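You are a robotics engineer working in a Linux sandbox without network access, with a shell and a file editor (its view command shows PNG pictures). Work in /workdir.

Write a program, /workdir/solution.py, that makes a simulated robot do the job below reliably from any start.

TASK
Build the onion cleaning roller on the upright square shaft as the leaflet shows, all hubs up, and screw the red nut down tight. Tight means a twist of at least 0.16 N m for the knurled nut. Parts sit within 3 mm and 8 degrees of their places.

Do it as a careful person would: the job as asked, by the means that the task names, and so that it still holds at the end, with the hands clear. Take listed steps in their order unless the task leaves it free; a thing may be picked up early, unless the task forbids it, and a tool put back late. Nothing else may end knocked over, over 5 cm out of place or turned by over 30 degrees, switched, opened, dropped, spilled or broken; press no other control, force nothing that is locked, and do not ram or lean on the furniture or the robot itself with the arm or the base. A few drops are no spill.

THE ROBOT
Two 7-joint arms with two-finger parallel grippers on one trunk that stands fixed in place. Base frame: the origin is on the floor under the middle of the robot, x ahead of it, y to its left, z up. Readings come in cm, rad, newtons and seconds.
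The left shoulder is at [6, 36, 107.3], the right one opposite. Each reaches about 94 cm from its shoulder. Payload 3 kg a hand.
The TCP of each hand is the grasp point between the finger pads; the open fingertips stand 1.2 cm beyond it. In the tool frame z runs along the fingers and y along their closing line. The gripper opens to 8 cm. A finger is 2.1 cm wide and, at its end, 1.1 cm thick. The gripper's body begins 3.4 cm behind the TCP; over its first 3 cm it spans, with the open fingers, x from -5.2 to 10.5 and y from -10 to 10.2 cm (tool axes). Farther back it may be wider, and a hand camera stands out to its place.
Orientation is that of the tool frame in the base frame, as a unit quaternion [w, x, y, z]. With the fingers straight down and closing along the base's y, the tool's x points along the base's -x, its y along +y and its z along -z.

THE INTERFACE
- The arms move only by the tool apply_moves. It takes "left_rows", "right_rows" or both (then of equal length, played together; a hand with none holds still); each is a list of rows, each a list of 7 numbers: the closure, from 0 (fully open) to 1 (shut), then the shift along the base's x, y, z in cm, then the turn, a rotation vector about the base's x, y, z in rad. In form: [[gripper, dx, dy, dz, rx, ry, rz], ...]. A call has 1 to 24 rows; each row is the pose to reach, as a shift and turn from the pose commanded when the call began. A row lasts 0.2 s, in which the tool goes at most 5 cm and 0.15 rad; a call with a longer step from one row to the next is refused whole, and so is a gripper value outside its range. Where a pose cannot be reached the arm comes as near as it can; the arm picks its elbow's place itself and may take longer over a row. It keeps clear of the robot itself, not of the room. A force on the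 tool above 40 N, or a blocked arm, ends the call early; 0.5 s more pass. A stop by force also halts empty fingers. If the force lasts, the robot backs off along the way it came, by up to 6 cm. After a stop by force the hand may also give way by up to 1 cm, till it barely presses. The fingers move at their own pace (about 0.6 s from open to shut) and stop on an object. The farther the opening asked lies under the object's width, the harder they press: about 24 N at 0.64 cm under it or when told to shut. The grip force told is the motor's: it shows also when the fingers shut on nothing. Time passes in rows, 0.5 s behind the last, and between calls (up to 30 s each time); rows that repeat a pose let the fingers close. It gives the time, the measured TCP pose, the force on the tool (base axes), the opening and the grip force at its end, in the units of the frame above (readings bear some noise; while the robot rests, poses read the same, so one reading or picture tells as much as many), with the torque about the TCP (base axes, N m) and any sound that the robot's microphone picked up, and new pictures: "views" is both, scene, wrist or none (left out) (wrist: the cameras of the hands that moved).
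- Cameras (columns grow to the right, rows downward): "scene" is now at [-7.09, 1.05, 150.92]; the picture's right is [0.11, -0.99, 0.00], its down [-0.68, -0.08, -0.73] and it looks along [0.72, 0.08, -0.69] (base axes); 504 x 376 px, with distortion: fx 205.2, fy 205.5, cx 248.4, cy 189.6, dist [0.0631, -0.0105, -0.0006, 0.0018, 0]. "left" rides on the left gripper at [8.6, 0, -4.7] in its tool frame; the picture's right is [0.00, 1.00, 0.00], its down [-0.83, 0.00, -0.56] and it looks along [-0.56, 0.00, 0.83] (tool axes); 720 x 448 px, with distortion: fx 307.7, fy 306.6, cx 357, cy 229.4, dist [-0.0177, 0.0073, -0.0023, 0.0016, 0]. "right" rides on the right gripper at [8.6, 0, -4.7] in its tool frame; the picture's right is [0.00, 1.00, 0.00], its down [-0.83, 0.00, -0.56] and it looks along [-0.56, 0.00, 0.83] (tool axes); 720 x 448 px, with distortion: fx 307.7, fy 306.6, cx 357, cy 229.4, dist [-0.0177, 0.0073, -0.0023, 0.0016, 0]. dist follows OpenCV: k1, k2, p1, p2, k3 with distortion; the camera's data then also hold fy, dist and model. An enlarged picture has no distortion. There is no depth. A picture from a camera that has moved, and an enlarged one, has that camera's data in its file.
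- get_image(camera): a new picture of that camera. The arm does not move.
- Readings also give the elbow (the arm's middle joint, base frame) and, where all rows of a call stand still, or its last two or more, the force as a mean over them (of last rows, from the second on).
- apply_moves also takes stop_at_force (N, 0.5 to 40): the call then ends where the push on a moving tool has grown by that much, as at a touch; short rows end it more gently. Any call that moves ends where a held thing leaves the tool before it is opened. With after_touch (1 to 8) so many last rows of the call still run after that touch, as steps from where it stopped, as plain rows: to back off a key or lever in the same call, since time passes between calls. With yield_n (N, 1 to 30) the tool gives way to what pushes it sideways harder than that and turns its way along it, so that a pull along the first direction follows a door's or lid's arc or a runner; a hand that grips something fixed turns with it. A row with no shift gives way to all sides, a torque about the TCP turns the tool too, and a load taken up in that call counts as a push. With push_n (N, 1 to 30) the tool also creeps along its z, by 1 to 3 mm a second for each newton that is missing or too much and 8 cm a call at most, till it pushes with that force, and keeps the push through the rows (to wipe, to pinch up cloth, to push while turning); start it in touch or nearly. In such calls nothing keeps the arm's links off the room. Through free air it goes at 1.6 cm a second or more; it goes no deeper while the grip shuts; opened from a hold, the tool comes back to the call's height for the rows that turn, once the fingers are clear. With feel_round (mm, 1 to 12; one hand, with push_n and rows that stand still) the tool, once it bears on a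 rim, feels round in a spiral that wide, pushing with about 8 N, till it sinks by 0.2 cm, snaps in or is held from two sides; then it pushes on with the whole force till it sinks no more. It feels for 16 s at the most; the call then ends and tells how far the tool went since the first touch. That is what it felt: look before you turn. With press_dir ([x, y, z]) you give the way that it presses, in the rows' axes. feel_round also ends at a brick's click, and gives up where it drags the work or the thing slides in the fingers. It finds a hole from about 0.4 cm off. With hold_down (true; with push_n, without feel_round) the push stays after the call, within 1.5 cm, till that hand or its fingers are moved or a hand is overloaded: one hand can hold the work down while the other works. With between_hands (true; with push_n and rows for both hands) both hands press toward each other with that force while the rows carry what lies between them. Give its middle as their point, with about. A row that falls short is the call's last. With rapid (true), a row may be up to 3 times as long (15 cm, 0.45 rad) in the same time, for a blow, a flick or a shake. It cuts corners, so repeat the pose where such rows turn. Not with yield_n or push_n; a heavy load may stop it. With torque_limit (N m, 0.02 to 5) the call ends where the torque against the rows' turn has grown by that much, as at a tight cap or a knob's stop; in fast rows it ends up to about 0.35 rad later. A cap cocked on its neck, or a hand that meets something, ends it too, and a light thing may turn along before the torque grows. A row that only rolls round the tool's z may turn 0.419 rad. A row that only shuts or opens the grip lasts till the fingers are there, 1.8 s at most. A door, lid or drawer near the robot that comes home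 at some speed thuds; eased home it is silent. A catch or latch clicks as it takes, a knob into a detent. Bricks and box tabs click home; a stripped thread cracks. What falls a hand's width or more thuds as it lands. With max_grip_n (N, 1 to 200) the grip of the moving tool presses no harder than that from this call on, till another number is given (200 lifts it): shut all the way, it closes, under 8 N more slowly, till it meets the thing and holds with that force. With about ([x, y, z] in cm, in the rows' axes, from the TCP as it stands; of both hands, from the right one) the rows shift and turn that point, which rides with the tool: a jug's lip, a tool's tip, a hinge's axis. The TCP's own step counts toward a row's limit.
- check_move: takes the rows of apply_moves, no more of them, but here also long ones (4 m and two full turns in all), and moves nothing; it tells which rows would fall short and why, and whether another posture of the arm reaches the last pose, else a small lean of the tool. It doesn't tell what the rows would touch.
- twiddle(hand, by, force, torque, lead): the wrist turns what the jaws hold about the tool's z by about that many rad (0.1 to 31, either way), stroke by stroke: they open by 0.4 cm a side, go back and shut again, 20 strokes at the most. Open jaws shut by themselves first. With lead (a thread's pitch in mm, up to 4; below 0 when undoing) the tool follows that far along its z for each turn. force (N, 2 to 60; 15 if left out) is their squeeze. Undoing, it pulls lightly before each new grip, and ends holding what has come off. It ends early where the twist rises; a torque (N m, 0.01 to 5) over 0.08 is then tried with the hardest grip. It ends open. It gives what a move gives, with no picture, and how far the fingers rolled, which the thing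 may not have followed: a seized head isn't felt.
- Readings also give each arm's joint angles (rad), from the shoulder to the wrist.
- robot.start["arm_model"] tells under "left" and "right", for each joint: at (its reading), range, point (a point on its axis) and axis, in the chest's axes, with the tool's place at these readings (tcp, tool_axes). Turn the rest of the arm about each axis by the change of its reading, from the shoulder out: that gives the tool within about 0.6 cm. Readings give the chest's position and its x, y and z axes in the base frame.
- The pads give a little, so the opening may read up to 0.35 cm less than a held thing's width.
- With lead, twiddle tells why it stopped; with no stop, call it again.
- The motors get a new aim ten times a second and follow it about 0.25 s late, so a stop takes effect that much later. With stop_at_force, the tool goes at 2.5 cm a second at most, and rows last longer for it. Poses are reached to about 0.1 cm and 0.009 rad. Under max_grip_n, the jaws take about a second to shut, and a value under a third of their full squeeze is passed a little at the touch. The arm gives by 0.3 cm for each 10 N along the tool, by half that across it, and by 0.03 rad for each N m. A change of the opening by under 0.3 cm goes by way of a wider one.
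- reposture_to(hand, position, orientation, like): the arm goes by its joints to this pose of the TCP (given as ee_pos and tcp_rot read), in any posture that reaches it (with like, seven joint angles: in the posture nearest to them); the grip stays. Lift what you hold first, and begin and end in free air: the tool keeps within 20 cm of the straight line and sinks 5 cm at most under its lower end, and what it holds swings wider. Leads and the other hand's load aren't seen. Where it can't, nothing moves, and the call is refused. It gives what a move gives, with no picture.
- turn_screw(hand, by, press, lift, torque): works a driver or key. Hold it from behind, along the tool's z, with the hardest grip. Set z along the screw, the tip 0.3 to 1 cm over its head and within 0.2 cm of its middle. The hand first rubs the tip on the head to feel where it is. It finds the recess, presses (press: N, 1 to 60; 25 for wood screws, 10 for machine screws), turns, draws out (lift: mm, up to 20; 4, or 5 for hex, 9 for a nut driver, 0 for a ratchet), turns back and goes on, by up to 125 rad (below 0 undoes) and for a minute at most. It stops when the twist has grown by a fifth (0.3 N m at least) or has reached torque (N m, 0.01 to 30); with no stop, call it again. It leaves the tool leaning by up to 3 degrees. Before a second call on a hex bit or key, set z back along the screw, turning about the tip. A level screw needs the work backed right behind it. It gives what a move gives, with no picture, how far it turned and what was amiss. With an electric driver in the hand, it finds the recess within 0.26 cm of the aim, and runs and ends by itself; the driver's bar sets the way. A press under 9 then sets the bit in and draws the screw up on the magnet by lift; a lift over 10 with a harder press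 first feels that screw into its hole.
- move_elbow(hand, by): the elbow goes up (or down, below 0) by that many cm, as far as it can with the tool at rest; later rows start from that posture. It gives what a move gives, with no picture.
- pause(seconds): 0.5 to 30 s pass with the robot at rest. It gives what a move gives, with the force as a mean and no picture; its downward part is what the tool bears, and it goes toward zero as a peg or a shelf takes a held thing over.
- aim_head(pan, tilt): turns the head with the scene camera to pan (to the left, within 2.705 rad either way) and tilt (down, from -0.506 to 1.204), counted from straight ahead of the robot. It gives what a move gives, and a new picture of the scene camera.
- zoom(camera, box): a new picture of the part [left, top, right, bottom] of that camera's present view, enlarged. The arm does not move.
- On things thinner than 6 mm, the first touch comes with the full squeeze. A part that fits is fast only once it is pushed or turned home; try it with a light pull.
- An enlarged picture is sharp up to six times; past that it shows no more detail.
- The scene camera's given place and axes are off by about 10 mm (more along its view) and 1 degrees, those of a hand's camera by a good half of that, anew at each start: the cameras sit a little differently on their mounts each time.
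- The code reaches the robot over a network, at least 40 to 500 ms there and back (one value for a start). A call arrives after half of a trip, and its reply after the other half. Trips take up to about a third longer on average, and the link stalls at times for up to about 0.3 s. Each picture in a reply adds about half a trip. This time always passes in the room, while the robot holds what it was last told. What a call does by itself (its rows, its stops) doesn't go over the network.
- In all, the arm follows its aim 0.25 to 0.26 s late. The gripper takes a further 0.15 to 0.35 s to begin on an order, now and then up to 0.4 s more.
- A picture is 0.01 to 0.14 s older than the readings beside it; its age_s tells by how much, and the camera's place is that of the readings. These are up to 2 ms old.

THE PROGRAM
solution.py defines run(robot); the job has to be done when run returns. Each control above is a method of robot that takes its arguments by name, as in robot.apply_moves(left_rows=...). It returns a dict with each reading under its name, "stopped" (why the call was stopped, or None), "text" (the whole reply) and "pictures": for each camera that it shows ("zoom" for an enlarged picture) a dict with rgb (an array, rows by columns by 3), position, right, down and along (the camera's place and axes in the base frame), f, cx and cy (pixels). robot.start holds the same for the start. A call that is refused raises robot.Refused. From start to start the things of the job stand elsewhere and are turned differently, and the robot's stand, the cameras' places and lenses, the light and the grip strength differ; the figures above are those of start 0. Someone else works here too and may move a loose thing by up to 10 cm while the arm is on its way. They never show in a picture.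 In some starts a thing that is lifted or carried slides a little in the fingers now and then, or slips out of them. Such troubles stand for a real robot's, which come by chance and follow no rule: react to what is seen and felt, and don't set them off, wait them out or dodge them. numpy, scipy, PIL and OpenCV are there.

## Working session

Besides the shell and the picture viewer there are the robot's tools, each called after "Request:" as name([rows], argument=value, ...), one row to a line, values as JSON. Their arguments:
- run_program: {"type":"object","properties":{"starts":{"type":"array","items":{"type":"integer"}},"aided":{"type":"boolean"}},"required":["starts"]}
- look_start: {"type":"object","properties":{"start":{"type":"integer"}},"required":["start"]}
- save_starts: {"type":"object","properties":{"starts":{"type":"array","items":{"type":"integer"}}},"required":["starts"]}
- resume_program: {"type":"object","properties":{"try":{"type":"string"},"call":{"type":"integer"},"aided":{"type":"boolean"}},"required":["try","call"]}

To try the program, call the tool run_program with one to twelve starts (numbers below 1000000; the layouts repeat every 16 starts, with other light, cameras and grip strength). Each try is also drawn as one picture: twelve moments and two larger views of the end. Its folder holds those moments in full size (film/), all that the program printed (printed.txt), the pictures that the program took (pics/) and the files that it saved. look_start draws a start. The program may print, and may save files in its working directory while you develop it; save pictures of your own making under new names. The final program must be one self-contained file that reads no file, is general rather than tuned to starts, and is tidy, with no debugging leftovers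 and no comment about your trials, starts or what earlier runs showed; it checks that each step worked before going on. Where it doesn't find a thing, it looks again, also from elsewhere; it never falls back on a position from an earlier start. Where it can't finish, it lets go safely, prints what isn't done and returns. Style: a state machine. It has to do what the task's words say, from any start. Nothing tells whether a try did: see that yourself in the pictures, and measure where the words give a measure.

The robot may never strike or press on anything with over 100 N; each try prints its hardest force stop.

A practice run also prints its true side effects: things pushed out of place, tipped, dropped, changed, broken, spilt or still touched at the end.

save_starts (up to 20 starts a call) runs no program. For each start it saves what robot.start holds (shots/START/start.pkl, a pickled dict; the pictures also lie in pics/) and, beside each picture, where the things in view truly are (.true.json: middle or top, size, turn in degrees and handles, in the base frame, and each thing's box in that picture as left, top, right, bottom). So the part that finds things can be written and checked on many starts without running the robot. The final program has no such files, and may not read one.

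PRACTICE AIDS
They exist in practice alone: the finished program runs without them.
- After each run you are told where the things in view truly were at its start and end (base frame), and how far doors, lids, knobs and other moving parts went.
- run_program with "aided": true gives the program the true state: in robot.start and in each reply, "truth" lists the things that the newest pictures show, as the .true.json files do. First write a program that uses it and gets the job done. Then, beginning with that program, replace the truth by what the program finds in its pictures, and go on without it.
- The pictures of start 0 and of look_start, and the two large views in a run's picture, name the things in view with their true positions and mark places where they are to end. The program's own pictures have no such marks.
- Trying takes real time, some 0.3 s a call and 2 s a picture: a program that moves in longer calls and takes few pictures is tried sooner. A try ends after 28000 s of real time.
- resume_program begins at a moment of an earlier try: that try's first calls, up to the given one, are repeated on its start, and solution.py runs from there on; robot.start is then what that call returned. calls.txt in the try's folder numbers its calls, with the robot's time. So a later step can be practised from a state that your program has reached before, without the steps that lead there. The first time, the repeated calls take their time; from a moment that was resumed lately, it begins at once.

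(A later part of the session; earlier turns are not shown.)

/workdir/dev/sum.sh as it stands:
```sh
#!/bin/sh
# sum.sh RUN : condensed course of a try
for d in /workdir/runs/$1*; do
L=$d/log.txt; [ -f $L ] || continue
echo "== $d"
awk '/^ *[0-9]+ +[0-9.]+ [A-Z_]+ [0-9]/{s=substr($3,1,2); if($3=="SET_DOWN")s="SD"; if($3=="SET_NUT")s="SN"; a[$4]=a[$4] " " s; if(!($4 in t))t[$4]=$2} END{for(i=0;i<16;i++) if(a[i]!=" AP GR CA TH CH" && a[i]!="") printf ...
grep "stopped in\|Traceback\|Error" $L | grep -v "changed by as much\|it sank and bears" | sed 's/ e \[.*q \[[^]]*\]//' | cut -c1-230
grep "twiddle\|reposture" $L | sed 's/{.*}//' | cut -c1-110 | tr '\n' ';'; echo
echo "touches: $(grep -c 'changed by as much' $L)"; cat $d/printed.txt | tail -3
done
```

Request:
run_program(starts=[16,17,18,3,21,6,7,10,12,46,24,31], aided=true)

```text
start 16: the program ran to its end; ended at 896 s after 309 calls; force stops 0; side effects: none; picture: runs/019_start16/film.png
truly, at the start (base frame, cm): ball bearing middle [69.4, -6.5, 74.6], turned -62.0 degrees; end flange middle [78.1, -7.5, 74.6], turned -111.0 degrees; blue star middle [62.5, 18.0, 74.9], turned -75.0 degrees; white spacer middle [62.4, -7.1, 74.5], turned -69.0 degrees; yellow star middle [63.0, 34.5, 74.9], turned -83.0 degrees; white spacer middle [63.8, -14.0, 74.5], turned -104.0 degrees; blue star middle [74.4, 34.0, 74.9], turned -77.0 degrees; white spacer middle [59.9, -19.5, 74.5], turned -85.0 degrees; yellow star middle [90.1, 32.0, 74.9], turned -78.0 degrees; white spacer middle [62.6, -27.0, 74.5], turned -94.0 degrees; blue star middle [77.3, 15.4, 74.9], turned -49.0 degrees; end flange middle [79.9, -16.9, 74.6], turned -96.0 degrees; ball bearing middle [72.1, -17.5, 74.6],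 turned -87.0 degrees; white spacer middle [66.6, -21.5, 74.5], turned -89.0 degrees; drive pulley middle [86.4, -28.1, 74.8], turned -63.0 degrees; knurled nut middle [76.0, -28.2, 74.8], turned 94.0 degrees
truly, at the end (base frame, cm): ball bearing middle [67.5, 4.0, 77.0], turned -71.0 degrees; end flange middle [67.5, 4.0, 78.2], turned -88.0 degrees; blue star middle [67.5, 4.0, 79.8], turned -90.0 degrees; white spacer middle [67.5, 4.0, 81.2], turned -89.0 degrees; yellow star middle [67.5, 4.0, 82.7], turned -90.0 degrees; white spacer middle [67.5, 4.0, 84.1], turned -78.0 degrees; blue star middle [67.5, 4.0, 91.3], turned -89.0 degrees; white spacer middle [67.5, 4.0, 87.0], turned -48.0 degrees; yellow star middle [67.5, 4.0, 88.4], turned -90.0 degrees; white spacer middle [67.5, 4.0, 95.2], turned -72.0 degrees; blue star middle [67.5, 4.0, 85.5], turned -90.0 degrees; end flange middle [67.5, 4.0, 92.8], turned -89.0 degrees; ball bearing middle [67.5, 4.0, 94.1], turned -63.0 degrees; white spacer middle [67.5, 4.0, 89.9], turned -68.0 degrees; drive pulley middle [67.5, 4.0, 96.6], turned -89.0 degrees; knurled nut middle [67.5, 4.0, 98.2], turned 115.0 degrees
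calls 309 sim 896.1 real 1145 cpu 145

start 17: the program ran to its end; ended at 974 s after 326 calls; force stops 0; side effects: none; picture: runs/019_start17/film.png
truly, at the start (base frame, cm): ball bearing middle [69.9, -9.9, 74.6], turned -73.0 degrees; end flange middle [78.5, -5.0, 74.6], turned -112.0 degrees; blue star middle [61.8, 18.7, 74.9], turned -81.0 degrees; white spacer middle [63.8, -7.5, 74.5], turned -80.0 degrees; yellow star middle [61.7, 32.5, 74.9], turned -75.0 degrees; white spacer middle [62.3, -14.7, 74.5], turned -89.0 degrees; blue star middle [73.0, 32.6, 74.9], turned -81.0 degrees; white spacer middle [59.7, -20.8, 74.5], turned -88.0 degrees; yellow star middle [85.9, 35.3, 74.9], turned -78.0 degrees; white spacer middle [62.9, -26.8, 74.5], turned -122.0 degrees; blue star middle [73.9, 17.1, 74.9], turned -82.0 degrees; end flange middle [81.4, -14.7, 74.6], turned -81.0 degrees; ball bearing middle [69.9, -19.4, 74.6], turned -76.0 degrees; white spacer middle [69.1, -28.5, 74.5], turned -102.0 degrees; drive pulley middle [89.9, -25.6, 74.8], turned -50.0 degrees; knurled nut middle [75.0, -25.6, 74.8], turned 100.0 degrees
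truly, at the end (base frame, cm): ball bearing middle [67.5, 4.0, 77.0], turned -60.0 degrees; end flange middle [67.5, 4.0, 78.2], turned -91.0 degrees; blue star middle [67.5, 4.0, 85.5], turned -89.0 degrees; white spacer middle [67.6, 4.0, 81.2], turned -76.0 degrees; yellow star middle [67.5, 4.0, 82.7], turned -90.0 degrees; white spacer middle [67.6, 4.0, 84.1], turned -49.0 degrees; blue star middle [67.5, 4.0, 91.3], turned -89.0 degrees; white spacer middle [67.5, 3.9, 87.0], turned -76.0 degrees; yellow star middle [67.5, 4.0, 88.4], turned -90.0 degrees; white spacer middle [67.5, 4.0, 89.9], turned -100.0 degrees; blue star middle [67.5, 4.0, 79.8], turned -90.0 degrees; end flange middle [67.5, 4.0, 92.8], turned -90.0 degrees; ball bearing middle [67.5, 4.0, 94.1], turned -53.0 degrees; white spacer middle [67.5, 3.9, 95.2], turned -79.0 degrees; drive pulley middle [67.5, 4.0, 96.6], turned -90.0 degrees; knurled nut middle [67.5, 4.0, 98.2], turned 123.0 degrees
calls 326 sim 974.4 real 1225 cpu 159

start 18: the program ran to its end; ended at 875 s after 290 calls; force stops 0; side effects: none; picture: runs/019_start18/film.png
truly, at the start (base frame, cm): ball bearing middle [68.1, -8.8, 74.6], turned -98.0 degrees; end flange middle [81.1, -8.5, 74.6], turned -105.0 degrees; blue star middle [62.2, 16.7, 74.9], turned -69.0 degrees; white spacer middle [58.6, -6.9, 74.5], turned -102.0 degrees; yellow star middle [63.3, 31.2, 74.9], turned -76.0 degrees; white spacer middle [59.8, -14.9, 74.5], turned -92.0 degrees; blue star middle [75.0, 31.0, 74.9], turned -75.0 degrees; white spacer middle [62.3, -20.2, 74.5], turned -113.0 degrees; yellow star middle [89.3, 32.8, 74.9], turned -64.0 degrees; white spacer middle [59.0, -28.6, 74.5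], turned -102.0 degrees; blue star middle [75.9, 17.9, 74.9], turned -85.0 degrees; end flange middle [79.1, -17.8, 74.6], turned -93.0 degrees; ball bearing middle [70.2, -15.3, 74.6], turned -75.0 degrees; white spacer middle [66.2, -26.8, 74.5], turned -108.0 degrees; drive pulley middle [84.8, -25.9, 74.8], turned -65.0 degrees; knurled nut middle [75.4, -27.5, 74.8], turned 122.0 degrees
truly, at the end (base frame, cm): ball bearing middle [67.5, 4.0, 77.0], turned -135.0 degrees; end flange middle [67.5, 4.0, 78.2], turned -92.0 degrees; blue star middle [67.5, 4.0, 79.8], turned -90.0 degrees; yellow star middle [67.5, 4.0, 82.7], turned -90.0 degrees; white spacer middle [67.5, 4.0, 84.1], turned -71.0 degrees; blue star middle [67.5, 4.0, 91.3], turned -90.0 degrees; white spacer middle [67.5, 4.0, 87.0], turned -91.0 degrees; yellow star middle [67.5, 4.0, 88.4], turned -90.0 degrees; white spacer middle [67.5, 4.0, 95.2], turned -80.0 degrees; blue star middle [67.5, 4.0, 85.5], turned -89.0 degrees; end flange middle [67.5, 4.0, 92.8], turned -89.0 degrees; ball bearing middle [67.5, 4.0, 94.1], turned -52.0 degrees; white spacer middle [67.5, 4.0, 89.9], turned -85.0 degrees; drive pulley middle [67.5, 4.0, 96.6], turned 0.0 degrees; knurled nut middle [67.5, 4.0, 98.2], turned 147.0 degrees
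calls 290 sim 874.8 real 1124 cpu 142

start 3: the program ran to its end; ended at 925 s after 293 calls; force stops 0; side effects: none; picture: runs/019_start3/film.png
truly, at the start (base frame, cm): ball bearing middle [68.7, -8.1, 74.6], turned -83.0 degrees; end flange middle [77.9, -6.3, 74.6], turned -124.0 degrees; blue star middle [63.8, 18.6, 74.9], turned -83.0 degrees; white spacer middle [58.3, -3.1, 74.5], turned -87.0 degrees; yellow star middle [62.8, 31.3, 74.9], turned -97.0 degrees; white spacer middle [60.6, -9.0, 74.5], turned -91.0 degrees; blue star middle [75.8, 32.9, 74.9], turned -86.0 degrees; white spacer middle [58.9, -15.8, 74.5], turned -84.0 degrees; yellow star middle [92.2, 29.9, 74.9], turned -89.0 degrees; white spacer middle [61.8, -25.0, 74.5], turned -81.0 degrees; blue star middle [80.3, 21.4, 74.9], turned -82.0 degrees; end flange middle [77.9, -17.4, 74.6], turned -120.0 degrees; ball bearing middle [69.6, -16.1, 74.6], turned -102.0 degrees; white spacer middle [69.2, -26.8, 74.5], turned -125.0 degrees; drive pulley middle [91.6, -26.3, 74.8], turned -104.0 degrees; knurled nut middle [75.3, -27.8, 74.8], turned 54.0 degrees
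truly, at the end (base frame, cm): ball bearing middle [67.6, 4.0, 77.0], turned -83.0 degrees; end flange middle [67.5, 4.0, 78.2], turned -90.0 degrees; blue star middle [67.5, 4.0, 79.8], turned -89.0 degrees; white spacer middle [67.5, 4.0, 81.2], turned -86.0 degrees; yellow star middle [67.5, 4.0, 82.7], turned -90.0 degrees; white spacer middle [67.5, 4.1, 84.1], turned -93.0 degrees; blue star middle [67.5, 4.0, 91.3], turned -90.0 degrees; white spacer middle [67.5, 4.0, 87.0], turned -61.0 degrees; yellow star middle [67.5, 4.0, 88.4], turned -90.0 degrees; white spacer middle [67.5, 4.1, 89.9], turned -59.0 degrees; blue star middle [67.5, 4.1, 85.5], turned -90.0 degrees; end flange middle [67.5, 4.0, 92.8], turned -90.0 degrees; ball bearing middle [67.5, 4.0, 94.1], turned -79.0 degrees; white spacer middle [67.5, 4.0, 95.2], turned -102.0 degrees; drive pulley middle [67.5, 4.0, 96.6], turned -90.0 degrees; knurled nut middle [67.5, 4.0, 98.2], turned 76.0 degrees
calls 293 sim 925.0 real 1190 cpu 143

start 21: the program ran to its end; ended at 898 s after 311 calls; force stops 0; side effects: none; picture: runs/019_start21/film.png
truly, at the start (base frame, cm): ball bearing middle [68.8, -7.9, 74.6], turned -85.0 degrees; end flange middle [78.3, -3.2, 74.6], turned -117.0 degrees; blue star middle [62.5, 16.9, 74.9], turned -72.0 degrees; white spacer middle [59.8, -4.5, 74.5], turned -98.0 degrees; yellow star middle [64.0, 33.7, 74.9], turned -93.0 degrees; white spacer middle [60.3, -9.7, 74.5], turned -109.0 degrees; blue star middle [75.4, 33.4, 74.9], turned -70.0 degrees; white spacer middle [57.9, -15.8, 74.5], turned -94.0 degrees; yellow star middle [87.9, 34.6, 74.9], turned -93.0 degrees; white spacer middle [61.6, -26.4, 74.5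], turned -139.0 degrees; blue star middle [77.9, 18.9, 74.9], turned -51.0 degrees; end flange middle [77.6, -14.2, 74.6], turned -109.0 degrees; ball bearing middle [69.9, -19.6, 74.6], turned -89.0 degrees; white spacer middle [77.6, -24.7, 74.5], turned -79.0 degrees; drive pulley middle [84.9, -28.4, 74.8], turned -69.0 degrees; knurled nut middle [68.1, -13.7, 74.8], turned 82.0 degrees
truly, at the end (base frame, cm): ball bearing middle [67.5, 4.0, 77.0], turned -86.0 degrees; end flange middle [67.5, 4.0, 78.2], turned -90.0 degrees; blue star middle [67.5, 4.0, 79.8], turned -90.0 degrees; white spacer middle [67.5, 4.0, 81.2], turned -100.0 degrees; yellow star middle [67.5, 4.0, 82.7], turned -90.0 degrees; white spacer middle [67.6, 4.0, 84.1], turned -108.0 degrees; blue star middle [67.5, 4.0, 91.3], turned -90.0 degrees; white spacer middle [67.5, 4.0, 87.0], turned -74.0 degrees; yellow star middle [67.5, 4.0, 88.4], turned -90.0 degrees; white spacer middle [67.5, 4.0, 95.2], turned -116.0 degrees; blue star middle [67.5, 4.0, 85.5], turned -90.0 degrees; end flange middle [67.5, 4.0, 92.8], turned -89.0 degrees; ball bearing middle [67.5, 4.0, 94.1], turned -66.0 degrees; white spacer middle [67.5, 4.0, 89.9], turned -43.0 degrees; drive pulley middle [67.5, 4.0, 96.6], turned 1.0 degrees; knurled nut middle [67.5, 4.0, 98.2], turned 104.0 degrees
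calls 311 sim 898.4 real 1186 cpu 151

start 6: the program ran to its end; ended at 923 s after 301 calls; force stops 0; side effects: none; picture: runs/019_start6/film.png
truly, at the start (base frame, cm): ball bearing middle [69.6, -7.0, 74.6], turned -72.0 degrees; end flange middle [77.2, -5.9, 74.6], turned -77.0 degrees; blue star middle [62.3, 17.0, 74.9], turned -71.0 degrees; white spacer middle [59.4, -3.3, 74.5], turned -72.0 degrees; yellow star middle [62.6, 30.3, 74.9], turned -85.0 degrees; white spacer middle [61.1, -9.0, 74.5], turned -83.0 degrees; blue star middle [73.9, 31.3, 74.9], turned -79.0 degrees; white spacer middle [60.4, -15.8, 74.5], turned -72.0 degrees; yellow star middle [88.8, 34.9, 74.9], turned -80.0 degrees; white spacer middle [62.3, -29.6, 74.5], turned -118.0 degrees; blue star middle [79.6, 11.3, 74.9], turned -70.0 degrees; end flange middle [79.3, -15.8, 74.6], turned -112.0 degrees; ball bearing middle [69.8, -15.5, 74.6], turned -74.0 degrees; white spacer middle [68.4, -26.9, 74.5], turned -72.0 degrees; drive pulley middle [87.9, -27.1, 74.8], turned -101.0 degrees; knurled nut middle [74.8, -24.3, 74.8], turned 106.0 degrees
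truly, at the end (base frame, cm): ball bearing middle [67.4, 4.0, 77.0], turned -104.0 degrees; end flange middle [67.5, 4.0, 78.2], turned -90.0 degrees; blue star middle [67.5, 4.0, 79.8], turned -90.0 degrees; white spacer middle [67.4, 4.0, 81.2], turned -73.0 degrees; yellow star middle [67.5, 4.0, 82.7], turned -90.0 degrees; white spacer middle [67.6, 4.0, 84.1], turned -78.0 degrees; blue star middle [67.5, 4.0, 91.3], turned -90.0 degrees; white spacer middle [67.5, 4.0, 87.0], turned -49.0 degrees; yellow star middle [67.5, 4.0, 88.4], turned -90.0 degrees; white spacer middle [67.5, 4.0, 95.2], turned -96.0 degrees; blue star middle [67.5, 4.0, 85.5], turned -90.0 degrees; end flange middle [67.5, 4.0, 92.8], turned -90.0 degrees; ball bearing middle [67.5, 4.0, 94.1], turned -51.0 degrees; white spacer middle [67.4, 4.0, 89.9], turned -46.0 degrees; drive pulley middle [67.5, 4.0, 96.6], turned -90.0 degrees; knurled nut middle [67.5, 4.0, 98.2], turned 129.0 degrees
calls 301 sim 923.3 real 1177 cpu 148

start 7: the program ran to its end; ended at 1091 s after 339 calls; force stops 0; side effects: none; picture: runs/019_start7/film.png
truly, at the start (base frame, cm): ball bearing middle [71.2, -10.0, 74.6], turned -83.0 degrees; end flange middle [79.1, -4.5, 74.6], turned -93.0 degrees; blue star middle [62.0, 18.2, 74.9], turned -81.0 degrees; white spacer middle [65.2, -7.9, 74.5], turned -67.0 degrees; yellow star middle [62.3, 32.8, 74.9], turned -94.0 degrees; white spacer middle [59.2, -11.4, 74.5], turned -104.0 degrees; blue star middle [74.7, 31.5, 74.9], turned -65.0 degrees; white spacer middle [61.5, -19.3, 74.5], turned -79.0 degrees; yellow star middle [91.6, 33.1, 74.9], turned -70.0 degrees; white spacer middle [62.0, -24.6, 74.5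], turned -89.0 degrees; blue star middle [81.0, 19.4, 74.9], turned -97.0 degrees; end flange middle [83.8, -17.1, 74.6], turned -82.0 degrees; ball bearing middle [70.2, -18.5, 74.6], turned -104.0 degrees; white spacer middle [74.3, -29.2, 74.5], turned -99.0 degrees; drive pulley middle [89.6, -27.3, 74.8], turned -70.0 degrees; knurled nut middle [80.4, -29.1, 74.8], turned 76.0 degrees
truly, at the end (base frame, cm): ball bearing middle [67.5, 3.9, 77.0], turned -47.0 degrees; end flange middle [67.5, 4.0, 78.2], turned -90.0 degrees; blue star middle [67.5, 4.0, 79.8], turned -91.0 degrees; white spacer middle [67.5, 4.0, 81.2], turned -67.0 degrees; yellow star middle [67.5, 4.0, 82.7], turned -90.0 degrees; white spacer middle [67.5, 4.0, 84.1], turned -80.0 degrees; blue star middle [67.5, 4.0, 91.3], turned -90.0 degrees; white spacer middle [67.4, 4.0, 87.0], turned -45.0 degrees; yellow star middle [67.5, 4.0, 88.4], turned -90.0 degrees; white spacer middle [67.5, 4.0, 89.9], turned -67.0 degrees; blue star middle [67.5, 4.0, 85.5], turned -90.0 degrees; end flange middle [67.5, 4.0, 92.8], turned -90.0 degrees; ball bearing middle [67.5, 4.0, 94.1], turned -81.0 degrees; white spacer middle [67.6, 4.0, 95.2], turned -76.0 degrees; drive pulley middle [67.5, 4.0, 96.6], turned -90.0 degrees; knurled nut middle [67.5, 4.0, 98.2], turned 99.0 degrees
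calls 339 sim 1091.1 real 1325 cpu 168

start 10: the program ran to its end; ended at 887 s after 293 calls; force stops 0; side effects: none; picture: runs/019_start10/film.png
truly, at the start (base frame, cm): ball bearing middle [70.1, -10.1, 74.6], turned -81.0 degrees; end flange middle [77.5, -7.8, 74.6], turned -91.0 degrees; blue star middle [61.6, 18.4, 74.9], turned -77.0 degrees; white spacer middle [60.0, -8.1, 74.5], turned -87.0 degrees; yellow star middle [63.4, 31.9, 74.9], turned -98.0 degrees; white spacer middle [61.5, -14.4, 74.5], turned -86.0 degrees; blue star middle [75.5, 34.4, 74.9], turned -76.0 degrees; white spacer middle [61.5, -19.3, 74.5], turned -85.0 degrees; yellow star middle [91.5, 33.3, 74.9], turned -80.0 degrees; white spacer middle [62.5, -25.0, 74.5], turned -123.0 degrees; blue star middle [78.9, 19.4, 74.9], turned -55.0 degrees; end flange middle [79.0, -17.5, 74.6], turned -89.0 degrees; ball bearing middle [70.5, -18.6, 74.6], turned -93.0 degrees; white spacer middle [68.7, -28.3, 74.5], turned -132.0 degrees; drive pulley middle [88.4, -27.0, 74.8], turned -66.0 degrees; knurled nut middle [80.4, -24.0, 74.8], turned 78.0 degrees
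truly, at the end (base frame, cm): ball bearing middle [67.5, 4.0, 77.0], turned -56.0 degrees; end flange middle [67.5, 4.0, 78.2], turned -91.0 degrees; blue star middle [67.5, 4.0, 79.8], turned -90.0 degrees; white spacer middle [67.5, 4.0, 81.2], turned -86.0 degrees; yellow star middle [67.5, 4.0, 82.7], turned -90.0 degrees; white spacer middle [67.5, 4.0, 84.1], turned -64.0 degrees; blue star middle [67.5, 4.0, 91.3], turned -90.0 degrees; white spacer middle [67.5, 4.0, 87.0], turned -63.0 degrees; yellow star middle [67.5, 4.0, 88.4], turned -91.0 degrees; white spacer middle [67.5, 4.0, 89.9], turned -102.0 degrees; blue star middle [67.5, 4.0, 85.5], turned -90.0 degrees; end flange middle [67.5, 4.1, 92.8], turned -90.0 degrees; ball bearing middle [67.5, 4.0, 94.1], turned -69.0 degrees; white spacer middle [67.4, 4.0, 95.2], turned -110.0 degrees; drive pulley middle [67.5, 4.0, 96.6], turned -90.0 degrees; knurled nut middle [67.5, 4.0, 98.2], turned 98.0 degrees
calls 293 sim 886.4 real 1123 cpu 142

start 12: the program ran to its end; ended at 905 s after 296 calls; force stops 0; side effects: none; picture: runs/019_start12/film.png
truly, at the start (base frame, cm): ball bearing middle [68.4, -10.8, 74.6], turned -87.0 degrees; end flange middle [79.4, -2.0, 74.6], turned -93.0 degrees; blue star middle [61.3, 16.3, 74.9], turned -74.0 degrees; white spacer middle [59.7, -4.2, 74.5], turned -114.0 degrees; yellow star middle [62.0, 31.7, 74.9], turned -84.0 degrees; white spacer middle [60.1, -10.7, 74.5], turned -95.0 degrees; blue star middle [73.9, 33.9, 74.9], turned -60.0 degrees; white spacer middle [59.0, -17.7, 74.5], turned -92.0 degrees; yellow star middle [87.7, 34.0, 74.9], turned -101.0 degrees; white spacer middle [61.7, -24.5, 74.5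], turned -116.0 degrees; blue star middle [74.5, 20.4, 74.9], turned -94.0 degrees; end flange middle [80.2, -12.4, 74.6], turned -85.0 degrees; ball bearing middle [71.6, -18.5, 74.6], turned -73.0 degrees; white spacer middle [68.3, -24.5, 74.5], turned -98.0 degrees; drive pulley middle [87.6, -27.0, 74.8], turned -57.0 degrees; knurled nut middle [78.9, -27.8, 74.8], turned 112.0 degrees
truly, at the end (base frame, cm): ball bearing middle [67.5, 4.0, 77.0], turned -66.0 degrees; end flange middle [67.5, 4.1, 78.2], turned -90.0 degrees; blue star middle [67.5, 4.1, 79.8], turned -90.0 degrees; yellow star middle [67.5, 4.1, 82.7], turned -90.0 degrees; white spacer middle [67.5, 4.1, 84.1], turned -96.0 degrees; blue star middle [67.5, 4.0, 91.3], turned -90.0 degrees; white spacer middle [67.4, 4.1, 87.0], turned -74.0 degrees; yellow star middle [67.5, 4.0, 88.4], turned -90.0 degrees; white spacer middle [67.5, 4.0, 95.2], turned -93.0 degrees; blue star middle [67.5, 4.0, 85.5], turned -89.0 degrees; end flange middle [67.5, 4.0, 92.8], turned -91.0 degrees; ball bearing middle [67.5, 4.0, 94.1], turned -51.0 degrees; white spacer middle [67.5, 4.1, 89.9], turned -75.0 degrees; drive pulley middle [67.5, 4.0, 96.6], turned -91.0 degrees; knurled nut middle [67.5, 4.0, 98.2], turned 135.0 degrees
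calls 296 sim 904.8 real 1144 cpu 142

start 46: the program ran to its end; ended at 1386 s after 354 calls; force stops 0; side effects: none; picture: runs/019_start46/film.png
truly, at the start (base frame, cm): ball bearing middle [62.8, -30.9, 74.6], turned -138.0 degrees; end flange middle [54.2, -25.4, 74.6], turned -162.0 degrees; blue star middle [77.7, -13.8, 74.9], turned -171.0 degrees; white spacer middle [54.5, -15.1, 74.5], turned 172.0 degrees; yellow star middle [90.2, -11.4, 74.9], turned -164.0 degrees; white spacer middle [48.1, -10.7, 74.5], turned 163.0 degrees; blue star middle [91.9, -25.3, 74.9], turned -162.0 degrees; white spacer middle [40.9, -8.5, 74.5], turned -168.0 degrees; yellow star middle [92.8, -43.6, 74.9], turned -179.0 degrees; white spacer middle [31.8, -10.9, 74.5], turned 169.0 degrees; blue star middle [80.9, -28.7, 74.9], turned 180.0 degrees; end flange middle [44.2, -27.2, 74.6], turned -161.0 degrees; ball bearing middle [44.0, -17.8, 74.6], turned -173.0 degrees; white spacer middle [37.4, -17.7, 74.5], turned 169.0 degrees; drive pulley middle [33.9, -38.4, 74.8], turned 167.0 degrees; knurled nut middle [36.0, -25.7, 74.8], turned -6.0 degrees
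truly, at the end (base frame, cm): ball bearing middle [64.0, -17.5, 77.0], turned -106.0 degrees; end flange middle [64.0, -17.5, 78.2], turned 180.0 degrees; blue star middle [64.0, -17.5, 79.8], turned -180.0 degrees; white spacer middle [64.0, -17.5, 81.2], turned 169.0 degrees; yellow star middle [64.0, -17.5, 82.7], turned 180.0 degrees; white spacer middle [63.9, -17.5, 84.1], turned 165.0 degrees; blue star middle [64.0, -17.5, 91.3], turned -90.0 degrees; yellow star middle [64.0, -17.5, 88.4], turned -179.0 degrees; blue star middle [64.0, -17.5, 85.5], turned 180.0 degrees; end flange middle [64.0, -17.5, 92.8], turned -180.0 degrees; ball bearing middle [64.0, -17.5, 94.1], turned -172.0 degrees; drive pulley middle [64.0, -17.5, 96.6], turned 180.0 degrees; knurled nut middle [64.0, -17.5, 98.2], turned -51.0 degrees; leaflet middle [64.2, -48.0, 87.3], turned 174.0 degrees
calls 354 sim 1385.6 real 1638 cpu 308

start 24: the program ran to its end; ended at 951 s after 315 calls; force stops 0; side effects: none; picture: runs/019_start24/film.png
truly, at the start (base frame, cm): ball bearing middle [72.1, -10.1, 74.6], turned -94.0 degrees; end flange middle [80.4, -7.9, 74.6], turned -110.0 degrees; blue star middle [61.1, 16.5, 74.9], turned -75.0 degrees; white spacer middle [61.0, -6.0, 74.5], turned -63.0 degrees; yellow star middle [62.9, 30.0, 74.9], turned -77.0 degrees; white spacer middle [59.9, -12.4, 74.5], turned -98.0 degrees; blue star middle [75.5, 30.9, 74.9], turned -81.0 degrees; white spacer middle [61.2, -20.8, 74.5], turned -130.0 degrees; yellow star middle [94.1, 30.9, 74.9], turned -76.0 degrees; white spacer middle [59.8, -27.5, 74.5], turned -92.0 degrees; blue star middle [76.8, 19.5, 74.9], turned -95.0 degrees; end flange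 middle [80.1, -17.5, 74.6], turned -100.0 degrees; ball bearing middle [68.7, -17.5, 74.6], turned -106.0 degrees; white spacer middle [73.3, -24.4, 74.5], turned -86.0 degrees; drive pulley middle [90.5, -25.9, 74.8], turned -75.0 degrees; knurled nut middle [80.5, -26.7, 74.8], turned 95.0 degrees
truly, at the end (base frame, cm): ball bearing middle [67.4, 4.0, 77.0], turned -78.0 degrees; end flange middle [67.5, 4.0, 78.2], turned -90.0 degrees; blue star middle [67.5, 4.0, 79.8], turned -90.0 degrees; yellow star middle [67.5, 4.0, 82.7], turned -90.0 degrees; white spacer middle [67.5, 4.0, 84.1], turned -75.0 degrees; blue star middle [67.5, 4.0, 91.3], turned -90.0 degrees; white spacer middle [67.5, 4.0, 87.0], turned -107.0 degrees; yellow star middle [67.5, 4.0, 88.4], turned -90.0 degrees; white spacer middle [67.6, 4.0, 95.2], turned -69.0 degrees; blue star middle [67.5, 4.0, 85.5], turned -90.0 degrees; end flange middle [67.5, 4.0, 92.8], turned -89.0 degrees; ball bearing middle [67.5, 4.0, 94.1], turned -81.0 degrees; white spacer middle [67.5, 4.0, 89.9], turned -64.0 degrees; drive pulley middle [67.5, 4.0, 96.6], turned -90.0 degrees; knurled nut middle [67.5, 4.0, 98.2], turned 117.0 degrees
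calls 315 sim 950.5 real 1223 cpu 159

start 31: the program ran to its end; ended at 1134 s after 362 calls; force stops 0; side effects: none; picture: runs/019_start31/film.png
truly, at the start (base frame, cm): ball bearing middle [69.3, 2.6, 74.6], turned -80.0 degrees; end flange middle [80.1, 7.8, 74.6], turned -104.0 degrees; blue star middle [63.0, 27.5, 74.9], turned -75.0 degrees; white spacer middle [61.0, 3.9, 74.5], turned -94.0 degrees; yellow star middle [63.6, 39.0, 74.9], turned -98.0 degrees; white spacer middle [58.9, -2.2, 74.5], turned -103.0 degrees; blue star middle [75.5, 41.2, 74.9], turned -85.0 degrees; white spacer middle [58.4, -9.5, 74.5], turned -86.0 degrees; yellow star middle [90.3, 43.8, 74.9], turned -68.0 degrees; white spacer middle [59.2, -18.6, 74.5], turned -91.0 degrees; blue star middle [74.9, 25.1, 74.9], turned -97.0 degrees; end flange middle [78.1, -4.6, 74.6], turned -112.0 degrees; ball bearing middle [70.5, -9.1, 74.6], turned -96.0 degrees; white spacer middle [68.5, -16.4, 74.5], turned -115.0 degrees; drive pulley middle [86.5, -18.1, 74.8], turned -88.0 degrees; knurled nut middle [74.4, -17.7, 74.8], turned 86.0 degrees
truly, at the end (base frame, cm): ball bearing middle [67.5, 14.0, 77.0], turned -64.0 degrees; end flange middle [80.1, 7.8, 74.6], turned -104.0 degrees; blue star middle [67.5, 14.0, 85.5], turned -89.0 degrees; white spacer middle [67.5, 14.0, 81.2], turned -75.0 degrees; yellow star middle [67.5, 14.0, 82.7], turned -90.0 degrees; white spacer middle [67.5, 14.0, 84.1], turned -72.0 degrees; blue star middle [67.5, 14.0, 91.3], turned -90.0 degrees; white spacer middle [67.5, 13.9, 87.0], turned -70.0 degrees; yellow star middle [67.5, 14.0, 88.4], turned -90.0 degrees; white spacer middle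 [59.2, -18.6, 74.5], turned -91.0 degrees; blue star middle [67.5, 14.0, 79.8], turned -90.0 degrees; end flange middle [67.5, 14.0, 78.2], turned -90.0 degrees; ball bearing middle [73.0, 3.4, 74.6], turned -96.0 degrees; white spacer middle [67.5, 14.0, 89.9], turned -71.0 degrees; drive pulley middle [86.5, -18.1, 74.8], turned -88.0 degrees; knurled nut middle [74.4, -17.7, 74.8], turned 86.0 degrees
Not done: drag did not succeed. Still to fit: end flange, ball bearing, white spacer, drive pulley, knurled nut.
calls 362 sim 1134.2 real 1410 cpu 301
```

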